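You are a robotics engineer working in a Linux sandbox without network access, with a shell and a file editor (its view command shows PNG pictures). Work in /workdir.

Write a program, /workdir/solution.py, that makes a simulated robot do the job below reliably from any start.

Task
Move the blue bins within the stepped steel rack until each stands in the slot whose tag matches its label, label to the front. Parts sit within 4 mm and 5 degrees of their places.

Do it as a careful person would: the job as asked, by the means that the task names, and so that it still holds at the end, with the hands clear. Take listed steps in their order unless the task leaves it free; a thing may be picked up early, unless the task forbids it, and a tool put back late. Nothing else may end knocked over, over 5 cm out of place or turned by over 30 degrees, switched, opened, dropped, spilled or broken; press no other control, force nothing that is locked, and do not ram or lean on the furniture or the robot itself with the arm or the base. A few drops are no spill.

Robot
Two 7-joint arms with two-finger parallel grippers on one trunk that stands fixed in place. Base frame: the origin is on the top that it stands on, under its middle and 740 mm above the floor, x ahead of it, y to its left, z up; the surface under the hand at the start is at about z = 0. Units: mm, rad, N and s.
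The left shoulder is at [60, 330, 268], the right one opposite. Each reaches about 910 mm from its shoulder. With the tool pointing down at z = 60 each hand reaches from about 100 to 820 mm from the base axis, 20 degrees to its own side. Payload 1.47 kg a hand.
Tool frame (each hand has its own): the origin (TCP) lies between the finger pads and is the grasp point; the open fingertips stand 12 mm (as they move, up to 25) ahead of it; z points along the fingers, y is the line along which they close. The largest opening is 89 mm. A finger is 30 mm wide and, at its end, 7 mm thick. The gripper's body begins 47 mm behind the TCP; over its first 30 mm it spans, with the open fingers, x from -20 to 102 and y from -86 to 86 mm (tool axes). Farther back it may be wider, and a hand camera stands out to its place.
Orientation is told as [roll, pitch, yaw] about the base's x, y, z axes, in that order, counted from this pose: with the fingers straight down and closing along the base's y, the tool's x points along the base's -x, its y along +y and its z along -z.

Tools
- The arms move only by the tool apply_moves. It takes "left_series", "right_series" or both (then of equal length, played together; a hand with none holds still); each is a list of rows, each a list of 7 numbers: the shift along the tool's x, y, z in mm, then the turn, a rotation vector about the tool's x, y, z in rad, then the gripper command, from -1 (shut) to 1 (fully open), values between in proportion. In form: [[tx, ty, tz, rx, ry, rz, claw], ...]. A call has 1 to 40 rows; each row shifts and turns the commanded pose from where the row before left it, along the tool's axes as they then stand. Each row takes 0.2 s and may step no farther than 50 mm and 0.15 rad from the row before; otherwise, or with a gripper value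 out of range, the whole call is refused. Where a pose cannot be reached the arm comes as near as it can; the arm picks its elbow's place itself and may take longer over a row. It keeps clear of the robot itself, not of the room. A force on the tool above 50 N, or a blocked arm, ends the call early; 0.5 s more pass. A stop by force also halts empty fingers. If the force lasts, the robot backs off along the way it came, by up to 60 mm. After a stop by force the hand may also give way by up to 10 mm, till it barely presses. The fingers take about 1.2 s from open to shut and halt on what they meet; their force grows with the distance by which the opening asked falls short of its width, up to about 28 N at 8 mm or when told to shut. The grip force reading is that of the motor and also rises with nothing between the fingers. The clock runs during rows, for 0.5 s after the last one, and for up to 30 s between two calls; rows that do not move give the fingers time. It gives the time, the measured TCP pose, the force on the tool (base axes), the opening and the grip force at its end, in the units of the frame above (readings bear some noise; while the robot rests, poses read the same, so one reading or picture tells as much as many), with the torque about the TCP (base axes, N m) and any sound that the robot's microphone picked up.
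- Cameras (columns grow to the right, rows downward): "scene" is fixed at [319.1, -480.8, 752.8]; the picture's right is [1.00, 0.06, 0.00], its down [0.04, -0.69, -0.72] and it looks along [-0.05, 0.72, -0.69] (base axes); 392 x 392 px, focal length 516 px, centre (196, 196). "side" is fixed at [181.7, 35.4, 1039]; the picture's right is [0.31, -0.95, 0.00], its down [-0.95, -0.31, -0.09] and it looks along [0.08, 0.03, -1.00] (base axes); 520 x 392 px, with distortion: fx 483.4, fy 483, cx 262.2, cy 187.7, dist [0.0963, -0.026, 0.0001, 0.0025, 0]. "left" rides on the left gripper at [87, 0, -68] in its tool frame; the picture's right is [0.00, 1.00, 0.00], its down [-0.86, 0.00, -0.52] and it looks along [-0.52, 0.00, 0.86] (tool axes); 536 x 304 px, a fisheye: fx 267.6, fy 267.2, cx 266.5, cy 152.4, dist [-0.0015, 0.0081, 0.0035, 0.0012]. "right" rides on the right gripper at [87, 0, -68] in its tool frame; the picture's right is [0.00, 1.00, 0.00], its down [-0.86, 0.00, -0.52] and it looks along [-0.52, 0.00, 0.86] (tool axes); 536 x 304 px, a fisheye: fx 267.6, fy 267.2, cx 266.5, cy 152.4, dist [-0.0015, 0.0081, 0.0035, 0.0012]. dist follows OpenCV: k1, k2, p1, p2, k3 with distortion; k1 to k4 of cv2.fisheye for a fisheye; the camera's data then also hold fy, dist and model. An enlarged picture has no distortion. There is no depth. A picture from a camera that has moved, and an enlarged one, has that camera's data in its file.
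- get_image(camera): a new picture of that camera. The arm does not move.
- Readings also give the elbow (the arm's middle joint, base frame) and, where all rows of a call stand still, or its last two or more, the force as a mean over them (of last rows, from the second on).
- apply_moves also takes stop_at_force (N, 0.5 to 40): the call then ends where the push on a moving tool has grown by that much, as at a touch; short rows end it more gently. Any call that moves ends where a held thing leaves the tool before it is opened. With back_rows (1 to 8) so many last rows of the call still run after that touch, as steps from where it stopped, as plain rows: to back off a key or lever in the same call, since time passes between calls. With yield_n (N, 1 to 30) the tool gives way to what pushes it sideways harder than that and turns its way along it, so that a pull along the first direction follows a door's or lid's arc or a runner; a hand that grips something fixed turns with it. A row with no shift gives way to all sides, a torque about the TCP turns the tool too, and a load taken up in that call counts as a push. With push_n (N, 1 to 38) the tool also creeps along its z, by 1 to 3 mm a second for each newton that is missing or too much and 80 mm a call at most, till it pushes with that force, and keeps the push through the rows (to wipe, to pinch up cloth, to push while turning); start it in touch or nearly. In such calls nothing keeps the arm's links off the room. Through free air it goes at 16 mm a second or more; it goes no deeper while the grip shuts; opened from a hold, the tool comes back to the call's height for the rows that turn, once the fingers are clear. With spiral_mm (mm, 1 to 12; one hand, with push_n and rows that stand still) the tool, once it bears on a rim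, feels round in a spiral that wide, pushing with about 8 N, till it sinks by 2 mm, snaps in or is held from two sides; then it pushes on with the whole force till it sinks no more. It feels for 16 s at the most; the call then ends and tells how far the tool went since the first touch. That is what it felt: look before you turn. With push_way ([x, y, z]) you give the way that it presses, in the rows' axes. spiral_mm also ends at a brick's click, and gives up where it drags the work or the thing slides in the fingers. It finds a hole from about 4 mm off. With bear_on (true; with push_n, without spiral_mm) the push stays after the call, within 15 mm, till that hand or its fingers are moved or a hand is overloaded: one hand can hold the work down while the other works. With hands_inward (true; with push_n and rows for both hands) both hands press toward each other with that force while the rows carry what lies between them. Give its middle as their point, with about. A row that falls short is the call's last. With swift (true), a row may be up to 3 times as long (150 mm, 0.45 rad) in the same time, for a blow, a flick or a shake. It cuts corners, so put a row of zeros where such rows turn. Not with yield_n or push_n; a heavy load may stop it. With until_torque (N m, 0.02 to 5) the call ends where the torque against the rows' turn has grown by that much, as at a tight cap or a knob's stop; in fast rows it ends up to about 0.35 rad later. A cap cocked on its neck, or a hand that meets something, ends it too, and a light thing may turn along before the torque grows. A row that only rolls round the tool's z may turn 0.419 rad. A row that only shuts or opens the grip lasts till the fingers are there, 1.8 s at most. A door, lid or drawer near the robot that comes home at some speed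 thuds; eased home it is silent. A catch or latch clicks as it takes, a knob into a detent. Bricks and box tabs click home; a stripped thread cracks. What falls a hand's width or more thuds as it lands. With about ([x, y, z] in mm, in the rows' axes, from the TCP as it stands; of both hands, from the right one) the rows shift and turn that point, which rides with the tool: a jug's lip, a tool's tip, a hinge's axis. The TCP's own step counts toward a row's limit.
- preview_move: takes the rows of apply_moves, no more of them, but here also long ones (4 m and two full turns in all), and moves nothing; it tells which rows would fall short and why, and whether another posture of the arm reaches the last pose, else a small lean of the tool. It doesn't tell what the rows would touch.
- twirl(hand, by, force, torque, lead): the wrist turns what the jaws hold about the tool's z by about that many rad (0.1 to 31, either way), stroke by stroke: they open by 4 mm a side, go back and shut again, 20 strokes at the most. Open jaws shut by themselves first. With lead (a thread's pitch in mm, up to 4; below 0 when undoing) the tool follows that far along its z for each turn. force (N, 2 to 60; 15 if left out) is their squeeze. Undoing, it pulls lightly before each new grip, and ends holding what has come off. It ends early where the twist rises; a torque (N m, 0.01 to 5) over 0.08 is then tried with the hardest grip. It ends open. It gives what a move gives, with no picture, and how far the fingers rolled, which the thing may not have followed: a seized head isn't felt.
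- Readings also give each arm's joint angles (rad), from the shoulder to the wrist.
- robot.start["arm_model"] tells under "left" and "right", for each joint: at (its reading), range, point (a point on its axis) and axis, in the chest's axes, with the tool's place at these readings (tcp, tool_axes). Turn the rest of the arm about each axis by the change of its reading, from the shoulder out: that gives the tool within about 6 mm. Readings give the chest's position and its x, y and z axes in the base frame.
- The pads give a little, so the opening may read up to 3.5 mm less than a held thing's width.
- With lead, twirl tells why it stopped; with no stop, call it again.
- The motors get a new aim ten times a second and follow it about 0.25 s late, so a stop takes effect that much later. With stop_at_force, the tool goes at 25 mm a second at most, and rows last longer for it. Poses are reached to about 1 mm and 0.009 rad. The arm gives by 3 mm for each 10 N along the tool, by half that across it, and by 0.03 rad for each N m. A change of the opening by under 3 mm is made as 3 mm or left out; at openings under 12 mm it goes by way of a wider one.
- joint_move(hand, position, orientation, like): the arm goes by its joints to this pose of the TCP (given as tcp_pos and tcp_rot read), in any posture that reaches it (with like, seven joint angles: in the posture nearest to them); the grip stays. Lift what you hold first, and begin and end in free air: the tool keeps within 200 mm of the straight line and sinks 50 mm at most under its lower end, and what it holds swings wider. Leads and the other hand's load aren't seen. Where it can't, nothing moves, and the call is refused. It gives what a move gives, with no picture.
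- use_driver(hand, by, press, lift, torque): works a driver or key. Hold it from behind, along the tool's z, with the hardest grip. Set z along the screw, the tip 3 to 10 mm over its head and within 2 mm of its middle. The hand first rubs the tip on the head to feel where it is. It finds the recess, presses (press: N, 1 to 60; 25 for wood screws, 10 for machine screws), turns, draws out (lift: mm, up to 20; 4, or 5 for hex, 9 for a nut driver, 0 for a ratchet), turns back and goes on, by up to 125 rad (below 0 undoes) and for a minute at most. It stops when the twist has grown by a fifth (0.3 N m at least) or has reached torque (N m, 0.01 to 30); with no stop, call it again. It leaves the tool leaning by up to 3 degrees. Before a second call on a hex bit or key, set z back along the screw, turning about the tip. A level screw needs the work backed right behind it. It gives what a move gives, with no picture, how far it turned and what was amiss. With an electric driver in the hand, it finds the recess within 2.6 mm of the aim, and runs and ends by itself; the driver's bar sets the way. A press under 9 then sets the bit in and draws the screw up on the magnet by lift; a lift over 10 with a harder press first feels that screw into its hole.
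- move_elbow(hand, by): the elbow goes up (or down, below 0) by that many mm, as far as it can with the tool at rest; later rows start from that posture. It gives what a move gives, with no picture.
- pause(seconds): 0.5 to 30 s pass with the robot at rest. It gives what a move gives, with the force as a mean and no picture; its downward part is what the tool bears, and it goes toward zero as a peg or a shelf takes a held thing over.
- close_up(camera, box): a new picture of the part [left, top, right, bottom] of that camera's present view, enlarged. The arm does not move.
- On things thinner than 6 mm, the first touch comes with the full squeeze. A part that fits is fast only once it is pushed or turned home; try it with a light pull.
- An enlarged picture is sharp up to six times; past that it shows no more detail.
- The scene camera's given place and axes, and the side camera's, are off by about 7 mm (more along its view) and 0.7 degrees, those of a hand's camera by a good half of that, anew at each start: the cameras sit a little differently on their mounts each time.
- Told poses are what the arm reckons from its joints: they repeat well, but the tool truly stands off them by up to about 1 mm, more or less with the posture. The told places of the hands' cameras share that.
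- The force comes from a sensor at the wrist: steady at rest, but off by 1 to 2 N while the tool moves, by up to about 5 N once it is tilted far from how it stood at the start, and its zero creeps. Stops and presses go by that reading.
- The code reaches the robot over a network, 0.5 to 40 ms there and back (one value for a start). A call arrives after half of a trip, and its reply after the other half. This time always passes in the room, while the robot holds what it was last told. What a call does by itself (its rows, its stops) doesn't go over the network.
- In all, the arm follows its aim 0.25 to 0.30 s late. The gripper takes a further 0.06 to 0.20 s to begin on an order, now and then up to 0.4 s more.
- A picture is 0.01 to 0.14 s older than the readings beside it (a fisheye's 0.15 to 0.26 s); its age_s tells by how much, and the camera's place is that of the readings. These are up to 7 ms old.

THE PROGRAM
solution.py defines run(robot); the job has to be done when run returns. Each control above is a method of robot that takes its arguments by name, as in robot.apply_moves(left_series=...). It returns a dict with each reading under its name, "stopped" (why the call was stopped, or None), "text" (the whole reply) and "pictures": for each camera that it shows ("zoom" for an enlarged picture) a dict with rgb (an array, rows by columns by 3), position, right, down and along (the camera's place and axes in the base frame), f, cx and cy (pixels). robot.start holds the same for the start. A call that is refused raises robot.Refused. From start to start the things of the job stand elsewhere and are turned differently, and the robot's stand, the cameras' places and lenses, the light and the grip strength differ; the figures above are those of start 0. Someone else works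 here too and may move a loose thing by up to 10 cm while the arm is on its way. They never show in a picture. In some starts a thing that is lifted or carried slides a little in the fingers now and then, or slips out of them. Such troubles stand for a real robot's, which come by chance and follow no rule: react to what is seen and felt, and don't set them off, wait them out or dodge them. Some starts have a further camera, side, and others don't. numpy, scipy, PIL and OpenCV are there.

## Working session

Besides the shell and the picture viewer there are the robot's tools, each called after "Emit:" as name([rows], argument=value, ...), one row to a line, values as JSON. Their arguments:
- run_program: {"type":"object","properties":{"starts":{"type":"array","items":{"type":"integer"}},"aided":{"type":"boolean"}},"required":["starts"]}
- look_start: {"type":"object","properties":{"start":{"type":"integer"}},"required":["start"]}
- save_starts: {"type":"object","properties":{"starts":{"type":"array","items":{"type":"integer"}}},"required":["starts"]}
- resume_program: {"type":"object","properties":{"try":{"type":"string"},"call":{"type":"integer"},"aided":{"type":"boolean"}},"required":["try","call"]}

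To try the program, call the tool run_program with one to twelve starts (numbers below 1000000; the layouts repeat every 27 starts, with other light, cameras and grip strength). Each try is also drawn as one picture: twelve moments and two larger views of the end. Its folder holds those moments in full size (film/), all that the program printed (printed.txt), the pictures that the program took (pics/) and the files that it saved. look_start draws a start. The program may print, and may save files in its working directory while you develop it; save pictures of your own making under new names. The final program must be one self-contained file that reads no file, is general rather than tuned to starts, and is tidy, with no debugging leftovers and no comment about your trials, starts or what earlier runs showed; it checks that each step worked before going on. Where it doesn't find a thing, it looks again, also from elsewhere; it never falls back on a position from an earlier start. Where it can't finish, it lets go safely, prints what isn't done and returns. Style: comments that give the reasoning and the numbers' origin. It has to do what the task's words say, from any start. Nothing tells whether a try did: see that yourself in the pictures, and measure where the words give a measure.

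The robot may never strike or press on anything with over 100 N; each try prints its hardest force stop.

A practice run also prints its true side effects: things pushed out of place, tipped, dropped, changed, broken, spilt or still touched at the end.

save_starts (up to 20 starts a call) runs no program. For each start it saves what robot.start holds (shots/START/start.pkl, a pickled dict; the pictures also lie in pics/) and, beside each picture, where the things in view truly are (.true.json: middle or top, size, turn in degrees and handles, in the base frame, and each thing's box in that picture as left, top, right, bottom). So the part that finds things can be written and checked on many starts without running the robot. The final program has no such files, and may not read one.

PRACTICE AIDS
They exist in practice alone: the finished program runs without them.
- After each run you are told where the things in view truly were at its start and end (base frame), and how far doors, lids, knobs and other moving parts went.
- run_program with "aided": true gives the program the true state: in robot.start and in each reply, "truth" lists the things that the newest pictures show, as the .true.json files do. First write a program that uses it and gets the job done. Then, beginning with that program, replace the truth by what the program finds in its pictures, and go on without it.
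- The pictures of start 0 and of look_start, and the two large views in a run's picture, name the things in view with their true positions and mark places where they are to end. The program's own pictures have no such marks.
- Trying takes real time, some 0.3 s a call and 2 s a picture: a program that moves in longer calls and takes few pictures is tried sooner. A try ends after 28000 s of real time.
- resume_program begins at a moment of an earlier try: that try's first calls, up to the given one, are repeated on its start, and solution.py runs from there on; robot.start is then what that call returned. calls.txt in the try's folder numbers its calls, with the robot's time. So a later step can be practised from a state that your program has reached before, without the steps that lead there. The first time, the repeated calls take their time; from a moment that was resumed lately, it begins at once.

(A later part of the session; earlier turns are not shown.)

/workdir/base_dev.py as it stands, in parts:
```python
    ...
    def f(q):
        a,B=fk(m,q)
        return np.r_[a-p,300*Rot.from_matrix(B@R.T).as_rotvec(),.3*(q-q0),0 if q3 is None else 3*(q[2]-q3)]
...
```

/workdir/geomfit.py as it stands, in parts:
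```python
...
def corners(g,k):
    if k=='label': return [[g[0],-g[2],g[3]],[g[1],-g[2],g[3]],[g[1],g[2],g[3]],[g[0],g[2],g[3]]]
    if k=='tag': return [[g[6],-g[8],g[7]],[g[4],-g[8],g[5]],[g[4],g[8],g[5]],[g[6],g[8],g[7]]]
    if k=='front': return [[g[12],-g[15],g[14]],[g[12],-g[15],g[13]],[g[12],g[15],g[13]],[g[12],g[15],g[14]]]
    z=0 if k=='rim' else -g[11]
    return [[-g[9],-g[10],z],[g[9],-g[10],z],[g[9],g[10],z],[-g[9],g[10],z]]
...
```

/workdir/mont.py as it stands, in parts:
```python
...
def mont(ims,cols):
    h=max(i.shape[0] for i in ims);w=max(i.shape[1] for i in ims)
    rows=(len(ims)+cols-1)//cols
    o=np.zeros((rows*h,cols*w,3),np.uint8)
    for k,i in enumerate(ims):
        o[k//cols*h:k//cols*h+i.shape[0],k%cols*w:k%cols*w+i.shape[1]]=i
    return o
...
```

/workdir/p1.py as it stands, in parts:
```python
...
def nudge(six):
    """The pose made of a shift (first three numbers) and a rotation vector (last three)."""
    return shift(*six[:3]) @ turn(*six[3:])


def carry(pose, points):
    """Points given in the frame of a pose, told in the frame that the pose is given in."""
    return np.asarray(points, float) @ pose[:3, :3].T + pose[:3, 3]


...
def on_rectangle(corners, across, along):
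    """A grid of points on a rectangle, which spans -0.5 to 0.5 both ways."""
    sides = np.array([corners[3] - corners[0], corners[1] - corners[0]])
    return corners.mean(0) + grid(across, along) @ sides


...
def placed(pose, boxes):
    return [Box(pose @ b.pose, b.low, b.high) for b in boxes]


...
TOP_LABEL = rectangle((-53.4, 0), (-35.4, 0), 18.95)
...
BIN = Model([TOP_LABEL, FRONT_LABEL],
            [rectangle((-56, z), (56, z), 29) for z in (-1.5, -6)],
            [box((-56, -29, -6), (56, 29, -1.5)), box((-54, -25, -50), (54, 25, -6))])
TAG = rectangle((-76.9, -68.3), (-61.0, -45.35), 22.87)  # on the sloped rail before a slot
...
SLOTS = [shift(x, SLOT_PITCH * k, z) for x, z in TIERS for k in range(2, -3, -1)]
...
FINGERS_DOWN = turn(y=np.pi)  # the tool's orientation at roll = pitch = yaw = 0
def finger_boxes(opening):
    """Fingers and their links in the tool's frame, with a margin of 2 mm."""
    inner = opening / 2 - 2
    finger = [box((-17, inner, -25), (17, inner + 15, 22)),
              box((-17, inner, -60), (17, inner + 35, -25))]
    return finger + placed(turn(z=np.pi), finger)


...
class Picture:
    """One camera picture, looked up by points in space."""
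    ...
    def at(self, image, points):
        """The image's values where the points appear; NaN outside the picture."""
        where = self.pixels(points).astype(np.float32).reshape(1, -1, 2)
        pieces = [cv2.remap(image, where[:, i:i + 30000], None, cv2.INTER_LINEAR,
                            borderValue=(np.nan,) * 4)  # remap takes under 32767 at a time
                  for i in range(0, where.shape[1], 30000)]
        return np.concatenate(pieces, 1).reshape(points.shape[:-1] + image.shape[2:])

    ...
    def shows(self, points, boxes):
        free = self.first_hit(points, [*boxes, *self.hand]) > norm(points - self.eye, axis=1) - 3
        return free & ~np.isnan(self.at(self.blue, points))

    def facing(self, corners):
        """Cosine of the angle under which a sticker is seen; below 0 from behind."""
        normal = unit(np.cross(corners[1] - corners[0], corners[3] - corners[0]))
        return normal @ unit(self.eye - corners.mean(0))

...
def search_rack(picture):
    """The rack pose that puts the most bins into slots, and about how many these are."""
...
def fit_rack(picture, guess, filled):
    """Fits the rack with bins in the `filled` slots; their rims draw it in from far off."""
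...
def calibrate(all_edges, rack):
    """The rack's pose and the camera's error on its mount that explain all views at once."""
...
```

```bash
cd /workdir && ls && cat p1.py
```

```text
base_dev.py
geomfit.py
kin.py
meas.py
mont.py
p1.py
pics
runs
shots
slides.py
solution.py
start0
survey.py
t1.py
v
"""Sorts the blue bins of a stepped rack into the slots whose tags match their labels.

One arm does the job, guided by its hand camera.  Models of the rack's tags and of a bin are
fitted to the edges in the pictures.  A slot leaves a bin less than 2 mm of play, so the
carried bin and the slot's tag are measured in one and the same picture just before the bin
goes in; that takes out the errors of camera and arm as well as any slide in the fingers.

Units are mm, rad and N.  A pose is a 4 x 4 matrix, in the base frame unless said otherwise.
"""
from collections import namedtuple
from itertools import product

import cv2
import numpy as np
from numpy.linalg import inv, norm
from scipy.optimize import least_squares, linear_sum_assignment
from scipy.spatial.transform import Rotation


class Setback(Exception):
    """A step did not work out; a new look at the rack may allow another try."""


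class GiveUp(Exception):
    """The job cannot be finished."""


# ---------------------------------------------------------------------------- poses

def shift(x=0.0, y=0.0, z=0.0):
    pose = np.eye(4)
    pose[:3, 3] = x, y, z
    return pose


def turn(x=0.0, y=0.0, z=0.0):
    pose = np.eye(4)
    pose[:3, :3] = cv2.Rodrigues(np.array([x, y, z], float))[0]
    return pose


def nudge(six):
    """The pose made of a shift (first three numbers) and a rotation vector (last three)."""
    return shift(*six[:3]) @ turn(*six[3:])


def carry(pose, points):
    """Points given in the frame of a pose, told in the frame that the pose is given in."""
    return np.asarray(points, float) @ pose[:3, :3].T + pose[:3, 3]


def rotation_vector(pose):
    return Rotation.from_matrix(pose[:3, :3]).as_rotvec()


def unit(vectors):
    return vectors / norm(vectors, axis=-1, keepdims=True)


def grid(*axes):
    return np.stack(np.meshgrid(*axes, indexing="ij"), -1).reshape(-1, len(axes)).astype(float)


# ---------------------------------------------------------------------------- shapes
# The sizes were measured in hand camera pictures.  A bin's frame has its origin in the middle
# of its open top, x toward its back and z up.  A slot's frame is that of a bin standing in it.

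Box = namedtuple("Box", "pose low high")
Model = namedtuple("Model", "stickers rims boxes")


def rectangle(front, back, half_width):
    """Corners of a rectangle across y; front and back are the (x, z) of its long sides."""
    return np.array([[front[0], -half_width, front[1]], [back[0], -half_width, back[1]],
                     [back[0], half_width, back[1]], [front[0], half_width, front[1]]], float)


def on_rectangle(corners, across, along):
    """A grid of points on a rectangle, which spans -0.5 to 0.5 both ways."""
    sides = np.array([corners[3] - corners[0], corners[1] - corners[0]])
    return corners.mean(0) + grid(across, along) @ sides


def box(low, high):
    return Box(np.eye(4), np.array(low, float), np.array(high, float))


def placed(pose, boxes):
    return [Box(pose @ b.pose, b.low, b.high) for b in boxes]


def assembly(parts):
    """One model made of several (pose, model) parts."""
    return Model([carry(pose, c) for pose, model in parts for c in model.stickers],
                 [carry(pose, c) for pose, model in parts for c in model.rims],
                 [b for pose, model in parts for b in placed(pose, model.boxes)])


BIN_WIDTH, BIN_HEIGHT = 58.0, 50.0
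TOP_LABEL = rectangle((-53.4, 0), (-35.4, 0), 18.95)
FRONT_LABEL = rectangle((-55.7, -34.0), (-55.7, -10.9), 18.7)
FOOT = rectangle((-52, -BIN_HEIGHT), (52, -BIN_HEIGHT), 24)
# The rim is a band of 112 x 58 with a rounded top, so its outline begins 1.5 below the label.
BIN = Model([TOP_LABEL, FRONT_LABEL],
            [rectangle((-56, z), (56, z), 29) for z in (-1.5, -6)],
            [box((-56, -29, -6), (56, 29, -1.5)), box((-54, -25, -50), (54, 25, -6))])

TAG = rectangle((-76.9, -68.3), (-61.0, -45.35), 22.87)  # on the sloped rail before a slot
LIP_HEIGHT = 10.0  # of the steel lips around a slot
SLOT_PITCH = 96.0
TIERS = ((0.0, 85.0), (146.0, 168.0))  # (x, z) of the slots' frames in the rack's frame
# The rack's frame lies on the table, under the middle slot of the lower tier.
SLOTS = [shift(x, SLOT_PITCH * k, z) for x, z in TIERS for k in range(2, -3, -1)]
TAGS = Model([carry(slot, TAG) for slot in SLOTS], [], [])

CAMERA_IN_TOOL = np.array([87.0, 0.0, -68.0])
FINGERS_DOWN = turn(y=np.pi)  # the tool's orientation at roll = pitch = yaw = 0


def finger_boxes(opening):
    """Fingers and their links in the tool's frame, with a margin of 2 mm."""
    inner = opening / 2 - 2
    finger = [box((-17, inner, -25), (17, inner + 15, 22)),
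              box((-17, inner, -60), (17, inner + 35, -25))]
    return finger + placed(turn(z=np.pi), finger)


# ---------------------------------------------------------------------------- pictures

# Blueness is 0.3 to 0.5 on the bins' plastic and under 0.15 on steel, wood and purple labels.
BLUE = 0.21


class Picture:
    """One camera picture, looked up by points in space."""

    def __init__(self, data, hand=()):
        self.data = data
        self.hand = list(hand)  # boxes of the fingers that stand in the view
        self.rgb = cv2.GaussianBlur(np.asarray(data["rgb"], np.float32), (0, 0), 0.6)
        red, green, blue = self.rgb.transpose(2, 0, 1)
        rest = np.maximum(red, 0.75 * green)
        self.blue = (blue - rest) / (blue + rest + 20)  # the 20 quiets the grain in the dark
        axes = np.array([data["right"], data["down"], data["along"]]).T
        self.told = nudge([*data["position"], *Rotation.from_matrix(axes).as_rotvec()])
        self.pose = self.told

    @property
    def eye(self):
        return self.pose[:3, 3]

    def pixels(self, points):
        data = self.data
        x, y, z = np.moveaxis(carry(inv(self.pose), points), -1, 0)
        side = np.hypot(x, y) + 1e-9
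        if data.get("model") == "fisheye":
            angle = np.arctan2(side, z)
            radius = angle * np.polyval([*data["dist"][::-1], 1], angle ** 2)
        else:  # the fixed cameras only give a first hint, so their distortion is left out
            radius = side / np.maximum(z, 1)
        return np.stack([data["f"] * radius * x / side + data["cx"] - 0.5,
                         data.get("fy", data["f"]) * radius * y / side + data["cy"] - 0.5], -1)

    def at(self, image, points):
        """The image's values where the points appear; NaN outside the picture."""
        where = self.pixels(points).astype(np.float32).reshape(1, -1, 2)
        pieces = [cv2.remap(image, where[:, i:i + 30000], None, cv2.INTER_LINEAR,
                            borderValue=(np.nan,) * 4)  # remap takes under 32767 at a time
                  for i in range(0, where.shape[1], 30000)]
        return np.concatenate(pieces, 1).reshape(points.shape[:-1] + image.shape[2:])

    def first_hit(self, points, boxes):
        """How far from the camera the rays through the points first meet a box (or inf)."""
        rays = unit(points - self.eye)
        nearest = np.full(len(points), np.inf)
        for b in boxes:
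            origin, way = carry(inv(b.pose), self.eye), rays @ b.pose[:3, :3] + 1e-12
            ends = np.array([(b.low - origin) / way, (b.high - origin) / way])
            enter, leave = ends.min(0).max(1), ends.max(0).min(1)
            nearest = np.where((leave > enter) & (leave > 0), np.minimum(nearest, enter), nearest)
        return nearest

    def shows(self, points, boxes):
        free = self.first_hit(points, [*boxes, *self.hand]) > norm(points - self.eye, axis=1) - 3
        return free & ~np.isnan(self.at(self.blue, points))

    def facing(self, corners):
        """Cosine of the angle under which a sticker is seen; below 0 from behind."""
        normal = unit(np.cross(corners[1] - corners[0], corners[3] - corners[0]))
        return normal @ unit(self.eye - corners.mean(0))

    def colour(self, points, boxes):
        """The median colour of those of the points that are in view, or NaN."""
        seen = points[self.shows(points, boxes)]
        return np.median(self.at(self.rgb, seen), 0) if len(seen) > 2 else np.full(3, np.nan)


# ---------------------------------------------------------------------------- edge fitting

# points: on the model's edges, in its frame.  planes: for each, the normal (camera axes) of the
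# plane through the camera and the edge as seen, scaled so that distances come out in pixels.
# expected: how many points should have been found.
Edges = namedtuple("Edges", "picture points planes expected")


def trace_outline(picture, corners, is_sticker, boxes, reach):
    """Seeks a rectangle's sides within `reach` pixels of where they should appear."""
    sides = np.roll(corners, -1, 0) - corners
    points = (corners[:, None] + sides[:, None] * np.linspace(0.12, 0.88, 8)[:, None])
    points, tangents = points.reshape(-1, 3), np.repeat(unit(sides), 8, 0)
    rays = points - picture.eye
    pixel = norm(rays, axis=1, keepdims=True) / picture.data["f"]
    outward = unit(np.cross(tangents, rays))
    outward *= np.sign(np.sum(outward * (points - corners.mean(0)), 1, keepdims=True))
    steps = np.arange(-reach - 1.5, reach + 1.6, 0.5)
    probes = points[:, None] + (outward * pixel)[:, None] * steps[:, None]

    # `inside` is about 1 on the thing and falls through 0.5 at its edge.
    if is_sticker:
        rows = (-0.35, -0.2, 0, 0.2)
        own = picture.colour(on_rectangle(corners, (-0.4, -0.3, 0.3, 0.4), rows), boxes)
        beside = picture.colour(on_rectangle(corners, (-0.6, 0.6), rows), boxes)
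        contrast = np.maximum(norm(beside - own), 25)  # less than that drowns in the grain
        inside = 1 - norm(picture.at(picture.rgb, probes) - own, axis=-1) / contrast
        due = (picture.shows(points + 2 * outward * pixel, boxes)
               & picture.shows(points, boxes) & (picture.facing(corners) > 0.12))
    else:  # a rim counts only where it stands against something that is not a bin
        inside = picture.at(picture.blue, probes) / (2 * BLUE)
        due = (picture.shows(points, boxes)
               & np.isinf(picture.first_hit(points + 0.3 * outward, boxes))
               & np.isinf(picture.first_hit(points + 3 * outward * pixel, boxes)))

    falls = ((inside[:, 3:-4] > 0.5) & (inside[:, 4:-3] <= 0.5)
             & (inside[:, :-7] > 0.6) & (inside[:, 7:] < 0.4))
    found = np.flatnonzero(due & falls.any(1))
    at = np.where(falls[found], abs(steps[3:-4] + 0.25), np.inf).argmin(1) + 3
    before, after = inside[found, at], inside[found, at + 1]
    offset = steps[at] + 0.5 * (before - 0.5) / (before - after)
    seen = rays[found] + (outward * pixel)[found] * offset[:, None]
    planes = unit(np.cross(tangents[found], seen)) @ picture.pose[:3, :3] / pixel[found]
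    weight = 1.0 if is_sticker else 0.5  # sheen shifts a rim's outline a little
    return points[found], weight * planes, due.sum()


def trace(picture, model, pose, others, reach):
    """Seeks all edges of a model; `others` are boxes of things that may hide them."""
    boxes = placed(pose, model.boxes) + list(others)
    outlines = [(c, True) for c in model.stickers] + [(c, False) for c in model.rims]
    points, planes, expected = zip(*[
        trace_outline(picture, carry(pose, corners), is_sticker, boxes, reach)
        for corners, is_sticker in outlines])
    return Edges(picture, carry(inv(pose), np.vstack(points)), np.vstack(planes), sum(expected))


def misses(edges, pose_in_camera):
    return np.sum(carry(pose_in_camera, edges.points) * edges.planes, 1)


def solve(residuals, spread, tolerance=1.0):
    """The numbers that make the residuals small while staying within about `spread` of zero.
    Residuals well over `tolerance` are taken for false edges and hardly count."""
    spread = np.array(spread, float)

    def cost(x):
        r = residuals(x * spread) / tolerance
        return np.concatenate([tolerance * np.sign(r) * np.sqrt(np.log1p(r * r)), x])

    return least_squares(cost, np.zeros(len(spread)), method="lm", ftol=1e-4).x * spread


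Fit = namedtuple("Fit", "pose quality edges")


def fit(pictures, model, guess, spread, others=(), reaches=(8, 4, 2)):
    """Fits a model's pose; the quality is the share of its edges that lie where they should."""
    pose = guess
    for reach in reaches:
        edges = [trace(picture, model, pose, others, reach) for picture in pictures]
        views = [inv(picture.pose) @ guess for picture in pictures]

        def residuals(six):
            return np.concatenate([misses(e, view @ nudge(six)) for e, view in zip(edges, views)])

        six = solve(residuals, spread, reach / 3)
        pose = guess @ nudge(six)
    # Fewer than 30 points (one sticker) are too few to confirm anything.
    expected = max(sum(e.expected for e in edges), 30)
    return Fit(pose, np.sum(abs(residuals(six)) < 0.8) / expected, edges)


# ---------------------------------------------------------------------------- rough searches

# Points on a bin's top by which it is recognised: rim and deck are blue, the label and the
# surroundings are not.  The floor is left out, since it mirrors the lamps.
RIM_POINTS = np.vstack([grid(np.linspace(-50, 50, 11), (-26, 26), [0]),
                        grid((-45, -38), (-22, 22), [0]), grid((-33, 53), (-15, 0, 15), [0])])
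LABEL_POINTS = on_rectangle(TOP_LABEL, (-0.44, -0.25, 0.25, 0.44), (-0.38, 0, 0.38))
AROUND_POINTS = np.vstack([grid(np.linspace(-50, 50, 6), (-33, 33), [0]),
                           grid((-61, 61), (-24, 0, 24), [0])])


def likeness(picture, poses):
    """For each of many poses, how much the picture looks like a bin there (up to 1)."""
    score = 0
    for points, weight in ((RIM_POINTS, 1.0), (LABEL_POINTS, -0.6), (AROUND_POINTS, -0.4)):
        spots = points @ poses[:, :3, :3].transpose(0, 2, 1) + poses[:, None, :3, 3]
        blue = picture.at(picture.blue, spots)
        score = score + weight * np.sum(blue > BLUE, 1) / np.maximum(
            np.sum(~np.isnan(blue), 1), len(points) / 2)
    return score


def blue_middle(pictures):
    """The (x, y) middle of all that is blue before the robot, at the bins' height, or None."""
    spots = grid(np.arange(100, 700, 8), np.arange(-600, 601, 8), [115])
    votes = sum((picture.at(picture.blue, spots) > 1.4 * BLUE).astype(int) for picture in pictures)
    return np.average(spots[:, :2], 0, votes) if votes.sum() > 50 else None


def search_rack(picture):
    """The rack pose that puts the most bins into slots, and about how many these are."""
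    xs, ys, step = np.arange(0, 800, 4), np.arange(-800, 800, 4), 4
    best_score, best_pose = 0, None
    for yaw in np.radians(np.arange(-45, 46, 3)):  # further round, its front is out of reach
        total = 0
        for x, z in TIERS:
            blue = picture.at(picture.blue, grid(xs, ys, [z])).reshape(len(xs), -1) > BLUE
            kernel = np.zeros((161, 161), np.float32)
            for k, (points, weight) in product(range(-2, 3), (
                    (RIM_POINTS, 1.0), (LABEL_POINTS, -0.6), (AROUND_POINTS, -0.4))):
                spots = carry(turn(z=yaw) @ shift(x, SLOT_PITCH * k), points)
                cells = np.rint(spots[:, :2] / step).astype(int) + 80
                np.add.at(kernel, tuple(cells.T), weight / len(points))
            total = total + cv2.filter2D(blue.astype(np.float32), -1, kernel,
                                         borderType=cv2.BORDER_CONSTANT)
        i, j = np.unravel_index(total.argmax(), total.shape)
        if total[i, j] > best_score:
            best_score, best_pose = total[i, j], shift(xs[i], ys[j]) @ turn(z=yaw)
    return best_pose, best_score


def fit_rack(picture, guess, filled):
    """Fits the rack with bins in the `filled` slots; their rims draw it in from far off."""
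    bins = assembly([(SLOTS[i], BIN) for i in filled])
    spread = (15, 15, 15, 0.02, 0.02, 0.05)
    rough = fit([picture], bins._replace(stickers=[]), guess, spread, reaches=(16, 8, 4))
    whole = bins._replace(stickers=bins.stickers + TAGS.stickers)
    return fit([picture], whole, rough.pose, spread, reaches=(4, 2))


def calibrate(all_edges, rack):
    """The rack's pose and the camera's error on its mount that explain all views at once."""
    def split(x):
        return rack @ nudge([*x[:3], 0, 0, x[3]]), nudge(x[4:])

    def residuals(x):
        pose, mount = split(x)
        # A view's edges share the arm's error, so they count for less than their number says.
        return 0.2 * np.concatenate([misses(e, inv(e.picture.told @ mount) @ pose)
                                     for e in all_edges])

    # The rack stands level on the robot's own table; mounts are off by about 5 mm and 0.007 rad.
    return split(solve(residuals, (30, 30, 0.5, 0.1, 5, 5, 10, 0.01, 0.01, 0.01), 2.0))


def fit_held(picture, guess):
    """Fits the bin between the fingers.  They keep it from shifting or turning sideways, but
    it may have slid along their pads (35 mm at the most) and tipped about the grip."""
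    slides = grid(np.arange(-12, 13, 2), np.arange(-34, 23, 2), np.radians(np.arange(-16, 17, 4)))
    poses = np.array([guess @ nudge((x, 0, z, 0, tip, 0)) for x, z, tip in slides])
    # Among equals, the smallest slide wins.
    score = likeness(picture, poses) - 1e-3 * norm(slides * (1, 1, 50), axis=1)
    spread = (8, 1, 8, 0.005, 0.15, 0.01)
    fits = [fit([picture], BIN, start, spread, reaches=(10, 5, 3, 2))
            for start in (guess, poses[score.argmax()])]
    return max(fits, key=lambda f: f.quality)


# ---------------------------------------------------------------------------- labels and tags

Print = namedtuple("Print", "colour writing")


def read_sticker(pictures, corners, boxes):
    """A sticker's ground colour and writing, from the picture that shows it best."""
    spots = on_rectangle(corners, np.linspace(-0.42, 0.42, 34), np.linspace(-0.42, 0.42, 18))

    def clearness(picture):
        return (picture.shows(spots, boxes).mean() ** 8 * picture.facing(corners)
                / norm(corners.mean(0) - picture.eye) ** 2)

    picture = max(pictures, key=clearness)
    patch = np.nan_to_num(picture.at(picture.rgb, spots))
    colour = np.median(patch, 0)
    return Print(colour, (patch - colour).mean(1).reshape(34, 18).astype(np.float32))


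def difference(label, tag):
    """How unlike two prints are.  Hue and writing count most: brightness goes with the slope."""
    gap = label.colour - tag.colour
    same_writing = cv2.matchTemplate(tag.writing[6:-6], label.writing[8:-8, 1:-1],
                                     cv2.TM_CCOEFF_NORMED).max()
    return norm(gap - gap.mean()) / 100 + abs(gap.mean()) / 250 + 1 - same_writing


def is_number(tag):
    """A digit keeps to the middle third of its tag; the word on a spare slot's tag is wider."""
    ink = np.sum(tag.writing[:, 3:-3] ** 2, 1)
    return ink[11:23].sum() > 0.75 * ink.sum()
```

```bash
cd /workdir && cat t1.py && cat mont.py && cat base_dev.py && cat solution.py
```

```text
from p1 import *
import pickle,time,sys
np.set_printoptions(precision=2,suppress=True,linewidth=220)
def tool(d): return nudge([*d['pos'],*Rotation.from_euler('xyz',d['rot']).as_rotvec()])@FINGERS_DOWN
def pic(d): return Picture(d['pic'],placed(tool(d),finger_boxes(d['w'])))
home={0:7,1:9,2:1,4:6,5:3,6:8,8:0,9:5}
tg=[7,0,8,6,3,5,9,1]
E=[]
for st in range(1,13):
    D=pickle.load(open(f'runs/006_start{st}/D.pkl','rb'));t=time.time()
    c=np.array([t['centre'] for t in D[0]['truth']]);true=np.array([c[:,0].min(),(c[:,1].max()+c[:,1].min())/2,0])
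    bm=blue_middle([Picture(p) for p in pickle.load(open(f'shots/{st}/start.pkl','rb'))['pictures'].values()])
    P=[pic(d) for d in D[:5]]
    rack,sc=search_rack(P[0]);lk=likeness(P[0],rack@np.array(SLOTS));filled=np.flatnonzero(lk>.25)
    F=[fit_rack(p,rack,filled) for p in P]
    rack,mount=calibrate([f.edges[0] for f in F],rack)
    for p in P:p.pose=p.told@mount
    bx=[b for i in filled for b in placed(rack@SLOTS[i],BIN.boxes)]
    tags=[read_sticker(P,carry(rack@s,TAG),bx) for s in SLOTS]
    C=np.array([[difference(read_sticker(P,carry(rack@SLOTS[i],TOP_LABEL),bx),t) for t in tags] for i in filled])
    good=[C[k,home[i]] for k,i in enumerate(filled)];bad=[np.delete(C[k],home[i]).min() for k,i in enumerate(filled)]
    print(st,bm-true[:2],'%.1f lk %.2f'%(sc,np.sort(lk)[2]),np.array([f.quality for f in F]),'rack',rack[:3,3]-true,'%.2f'%np.degrees(rotation_vector(rack)[2]),'match %.2f %.2f'%(max(good),min(bad)),''.join('n' if is_number(t) else '-' for t in tags),'%.1fs'%(time.time()-t))
    for k,d in enumerate(d for d in D if d['name']=='ins'):
        p=pic(d);p.pose=p.told@mount
        f=fit_held(p,shift(*d['pos'])@shift(z=14))
        tr=min(d['truth'],key=lambda t:norm(np.array(t['centre'])-d['pos']))
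        bx=[b for t in d['truth'] for b in placed(shift(*t['centre'])@shift(z=25),BIN.boxes)]
        s=SLOTS[tg[k]]
        g=fit([p],assembly([(inv(s),TAGS)]),rack@s,(2,2,2,.002,.002,.003),bx)
        E.append([st,k,f.quality,*(carry(f.pose,[0,0,-25])-tr['centre']),*np.degrees(rotation_vector(f.pose)),tr['tilt'],g.quality,*(g.pose[:3,3]-true-s[:3,3])])
E=np.array(E);print(E[(E[:,9]>1)|(E[:,2]<.75)|(E[:,10]<.6)]);z=E[E[:,9]==0];print(z.mean(0),z.std(0),sep='\n');r=z[:,3:6]-z[:,11:];print(r.mean(0),r.std(0))
import pickle,numpy as np,cv2,sys
def mont(ims,cols):
    h=max(i.shape[0] for i in ims);w=max(i.shape[1] for i in ims)
    rows=(len(ims)+cols-1)//cols
    o=np.zeros((rows*h,cols*w,3),np.uint8)
    for k,i in enumerate(ims):
        o[k//cols*h:k//cols*h+i.shape[0],k%cols*w:k%cols*w+i.shape[1]]=i
    return o
if __name__=='__main__':
  for cam,ss,name in [('side',range(0,12),'a'),('side',range(12,24),'b'),('scene',range(0,12),'c')]:
    ims=[pickle.load(open(f'shots/{s}/start.pkl','rb'))['pictures'][cam]['rgb'] for s in ss]
    cv2.imwrite(f'v/m{name}.png',mont(ims,4)[:,:,::-1])
import numpy as np, pickle, os
from scipy.spatial.transform import Rotation as Rot
from scipy.optimize import least_squares
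np.set_printoptions(precision=2,suppress=True,linewidth=200)
R0=np.diag([-1.,1,-1])
def Rof(rpy): return Rot.from_euler('xyz',rpy).as_matrix()@R0
def fk(m,q):
    R=np.eye(3);t=np.zeros(3)
    for i in range(7):
        p=np.array(m['point'][i])
        Ri=Rot.from_rotvec(np.array(m['axis'][i])*(q[i]-m['at'][i])).as_matrix()
        t=t+R@(p-Ri@p);R=R@Ri
    return R@m['tcp']+t+[0,0,268],R@np.array(m['tool_axes']).T
def ik(m,p,R,q0,q3=None):
    lo,hi=np.array(m['range']).T
    def f(q):
        a,B=fk(m,q)
        return np.r_[a-p,300*Rot.from_matrix(B@R.T).as_rotvec(),.3*(q-q0),0 if q3 is None else 3*(q[2]-q3)]
    r=least_squares(f,np.clip(q0,lo+.1,hi-.1),bounds=(lo+.05,hi-.05))
    return r.x,np.linalg.norm(r.fun[:6])
D=[]
class Arm:
    def __init__(s,robot,h):
        s.r=robot;s.h=h;s.p=np.array(robot.start[h+'_tcp_pos']);s.R=Rof(robot.start[h+'_tcp_rot']);s.g=1.;s.o=robot.start
    def rows(s,p,R,step=40):
        p=np.array(p,float);rv=Rot.from_matrix(s.R.T@R).as_rotvec()
        n=int(max(1,np.ceil(np.linalg.norm(p-s.p)/step),np.ceil(np.linalg.norm(rv)/.14)))
        out=[];Rc=s.R
        for i in range(n):
            out.append([*(Rc.T@(p-s.p)/n),*(rv/n),s.g]);Rc=Rc@Rot.from_rotvec(rv/n).as_matrix()
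        return [[float(v) for v in r] for r in out]
    def rep(s,p,rpy,o):
        s.o=o
        print('%.1f'%o['time_s'],np.array(p),'->',o[s.h+'_tcp_pos'],o[s.h+'_tcp_rot'],o[s.h+'_joint angles'],'w',o[s.h+'_gripper_width'],o[s.h+'_finger_force'],'F',o[s.h+'_ft_force'],o[s.h+'_moment'],o['stopped'],[(k,o[k]) for k in o if k not in s.r.start and 'joints allow' not in k])
    def go(s,p,rpy,step=40,still=0,**k):
        R=Rof(rpy)
        o=s.r.apply_moves(**{s.h+'_series':s.rows(p,R,step)+[[0,0,0,0,0,0,s.g]]*still},**k)
        s.p=np.array(p,float);s.R=R
        s.rep(p,rpy,o)
        if o['stopped'] or np.linalg.norm(s.p-o[s.h+'_tcp_pos'])>4:
            s.p=np.array(o[s.h+'_tcp_pos']);s.R=Rof(o[s.h+'_tcp_rot'])
        return o
    def jm(s,p,rpy,q3=-.5,q7=-2.4):
        q,e=ik(s.r.start['arm_model'][s.h],np.array(p),Rof(rpy),np.array([1,-.6,-.4,2.1,-.2,1.6,q7]),q3)
        print('ik',q,e)
        try: o=s.r.joint_move(hand=s.h,position=[float(v) for v in p],orientation=[float(v) for v in rpy],like=q.tolist())
        except s.r.Refused as e:
            print('refused',p,rpy,e);return None
        s.p=np.array(p,float);s.R=Rof(rpy);s.rep(p,rpy,o);return o
    def pic(s,name,box=None):
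        o=s.r.get_image(camera=s.h) if box is None else s.r.close_up(camera=s.h,box=box)
        p=list(o['pictures'].values())[0]
        D.append(dict(name=name,hand=s.h,pic=p,truth=o.get('truth'),pos=s.o[s.h+'_tcp_pos'],rot=s.o[s.h+'_tcp_rot'],w=s.o[s.h+'_gripper_width']))
        return o
import numpy as np, pickle, os
from scipy.spatial.transform import Rotation as Rot
from scipy.optimize import least_squares
np.set_printoptions(precision=2,suppress=True,linewidth=200)
R0=np.diag([-1.,1,-1])
def Rof(rpy): return Rot.from_euler('xyz',rpy).as_matrix()@R0
def fk(m,q):
    R=np.eye(3);t=np.zeros(3)
    for i in range(7):
        p=np.array(m['point'][i])
        Ri=Rot.from_rotvec(np.array(m['axis'][i])*(q[i]-m['at'][i])).as_matrix()
        t=t+R@(p-Ri@p);R=R@Ri
    return R@m['tcp']+t+[0,0,268],R@np.array(m['tool_axes']).T
def ik(m,p,R,q0,q3=None):
    lo,hi=np.array(m['range']).T
    def f(q):
        a,B=fk(m,q)
        return np.r_[a-p,300*Rot.from_matrix(B@R.T).as_rotvec(),.3*(q-q0),0 if q3 is None else 3*(q[2]-q3)]
    r=least_squares(f,np.clip(q0,lo+.1,hi-.1),bounds=(lo+.05,hi-.05))
    return r.x,np.linalg.norm(r.fun[:6])
D=[]
class Arm:
    def __init__(s,robot,h):
        s.r=robot;s.h=h;s.p=np.array(robot.start[h+'_tcp_pos']);s.R=Rof(robot.start[h+'_tcp_rot']);s.g=1.;s.o=robot.start
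    def rows(s,p,R,step=40):
        p=np.array(p,float);rv=Rot.from_matrix(s.R.T@R).as_rotvec()
        n=int(max(1,np.ceil(np.linalg.norm(p-s.p)/step),np.ceil(np.linalg.norm(rv)/.14)))
        out=[];Rc=s.R
        for i in range(n):
            out.append([*(Rc.T@(p-s.p)/n),*(rv/n),s.g]);Rc=Rc@Rot.from_rotvec(rv/n).as_matrix()
        return [[float(v) for v in r] for r in out]
    def rep(s,p,rpy,o):
        s.o=o
        print('%.1f'%o['time_s'],np.array(p),'->',o[s.h+'_tcp_pos'],o[s.h+'_tcp_rot'],o[s.h+'_joint angles'],'w',o[s.h+'_gripper_width'],o[s.h+'_finger_force'],'F',o[s.h+'_ft_force'],o[s.h+'_moment'],o['stopped'],[(k,o[k]) for k in o if k not in s.r.start and 'joints allow' not in k])
    def go(s,p,rpy,step=40,still=0,**k):
        R=Rof(rpy)
        o=s.r.apply_moves(**{s.h+'_series':s.rows(p,R,step)+[[0,0,0,0,0,0,s.g]]*still},**k)
        s.p=np.array(p,float);s.R=R
        s.rep(p,rpy,o)
        if o['stopped'] or np.linalg.norm(s.p-o[s.h+'_tcp_pos'])>4:
            s.p=np.array(o[s.h+'_tcp_pos']);s.R=Rof(o[s.h+'_tcp_rot'])
        return o
    def jm(s,p,rpy,q3=-.5,q7=-2.4):
        q,e=ik(s.r.start['arm_model'][s.h],np.array(p),Rof(rpy),np.array([1,-.6,-.4,2.1,-.2,1.6,q7]),q3)
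        print('ik',q,e)
        try: o=s.r.joint_move(hand=s.h,position=[float(v) for v in p],orientation=[float(v) for v in rpy],like=q.tolist())
        except s.r.Refused as e:
            print('refused',p,rpy,e);return None
        s.p=np.array(p,float);s.R=Rof(rpy);s.rep(p,rpy,o);return o
    def pic(s,name,box=None):
        o=s.r.get_image(camera=s.h) if box is None else s.r.close_up(camera=s.h,box=box)
        p=list(o['pictures'].values())[0]
        D.append(dict(name=name,hand=s.h,pic=p,truth=o.get('truth'),pos=s.o[s.h+'_tcp_pos'],rot=s.o[s.h+'_tcp_rot'],w=s.o[s.h+'_gripper_width']))
        return o
def rep(s,p,rpy,o):
    s.o=o;e=np.array(o[s.h+'_tcp_pos'])-p
    if abs(e).max()>3 or o['stopped']: print(p,e,o['stopped'])
Arm.rep=rep
def run(robot):
    try: main(robot)
    finally: pickle.dump(D,open('D.pkl','wb'))
def main(robot):
    L=Arm(robot,'left');Rr=Arm(robot,'right')
    x0,y0=242,50
    def view(A,cam,rpy,name,box=[146,32,386,272]):
        A.go(np.array(cam)-Rof(rpy)@[87,0,-68],rpy,still=1);A.pic(name,box)
    L.go([330,330,380],[0,0,0])
    Rr.go([380,-300,380],[0,0,0])
    Rr.jm([315,-300,330],[0,0,1.57],0,-1.5)
    view(Rr,[315,-430,270],[0,-.45,1.57],'end')
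    Rr.go([380,-350,330],[0,0,1.57])
    P=[0,.2,0]
    view(L,[242,-46,300],[0,.54,0],'slot',[186,72,346,232])
    view(L,[388,50,380],[0,.54,0],'slotU',[186,72,346,232])
    view(L,[300,50,300],[0,0,0],'slotU2',[166,52,366,252])
    view(L,[242,146,300],[0,.54,0],'bin',[166,52,366,252])
    L.g=.8
    L.go([242,50,220],P);L.go([244,50,63],P,step=15);L.g=-1;o=L.go(L.p,P,still=1);print(o['left_gripper_width'],o['left_ft_force']);L.pic('held')
    L.go([244,50,290],P);L.go([380,-50,290],P)
    view(Rr,[380,-290,285],[0,-1.03,1.57],'side',[166,52,366,252])
    L.go([380,-30,290],[0,.2,1.57],still=1);Rr.pic('front',[166,52,366,252])
```

```bash
cd /workdir && cat > t2.py <<'E'
from p1 import *
from mont import mont
import pickle,time,sys
np.set_printoptions(precision=2,suppress=True,linewidth=220)
def tool(d): return nudge([*d['pos'],*Rotation.from_euler('xyz',d['rot']).as_rotvec()])@FINGERS_DOWN
def pic(d): return Picture(d['pic'],placed(tool(d),finger_boxes(d['w'])))
home={0:7,1:9,2:1,4:6,5:3,6:8,8:0,9:5}
ims=[];S=[]
for st in range(1,13):
    D=pickle.load(open(f'runs/006_start{st}/D.pkl','rb'))
    P=[pic(d) for d in D[:5]]
    rack,sc=search_rack(P[0]);filled=list(home)
    F=[fit_rack(p,rack,filled) for p in P]
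    rack,mount=calibrate([f.edges[0] for f in F],rack)
    for p in P:p.pose=p.told@mount
    S.append((rack,mount))
    bx=[b for i in filled for b in placed(rack@SLOTS[i],BIN.boxes)]
    def patch(corners):
        spots = on_rectangle(corners, np.linspace(-0.55, 0.55, 60), np.linspace(-0.55, 0.55, 34))
        def clearness(picture):
            return (picture.shows(spots, bx).mean() ** 8 * picture.facing(corners)/ norm(corners.mean(0) - picture.eye) ** 2)
        p=max(P,key=clearness)
        return np.nan_to_num(p.at(p.rgb,spots)).reshape(60,34,3).transpose(1,0,2)[::-1,::-1].astype(np.uint8)
    for i in filled:
        ims.append(np.vstack([patch(carry(rack@SLOTS[i],TOP_LABEL)),patch(carry(rack@SLOTS[home[i]],TAG))]))
    ims.append(np.vstack([patch(carry(rack@SLOTS[2],TAG)),patch(carry(rack@SLOTS[4],TAG))]))
pickle.dump(S,open('v/S.pkl','wb'))
cv2.imwrite('v/patches.png',cv2.resize(mont(ims,9),None,fx=1.6,fy=1.6)[:,:,::-1])
cv2.imwrite('v/views.png',mont([d['pic']['rgb'] for d in D[:6]],2)[:,:,::-1])
E
python t2.py
```

```text
(no output)
```

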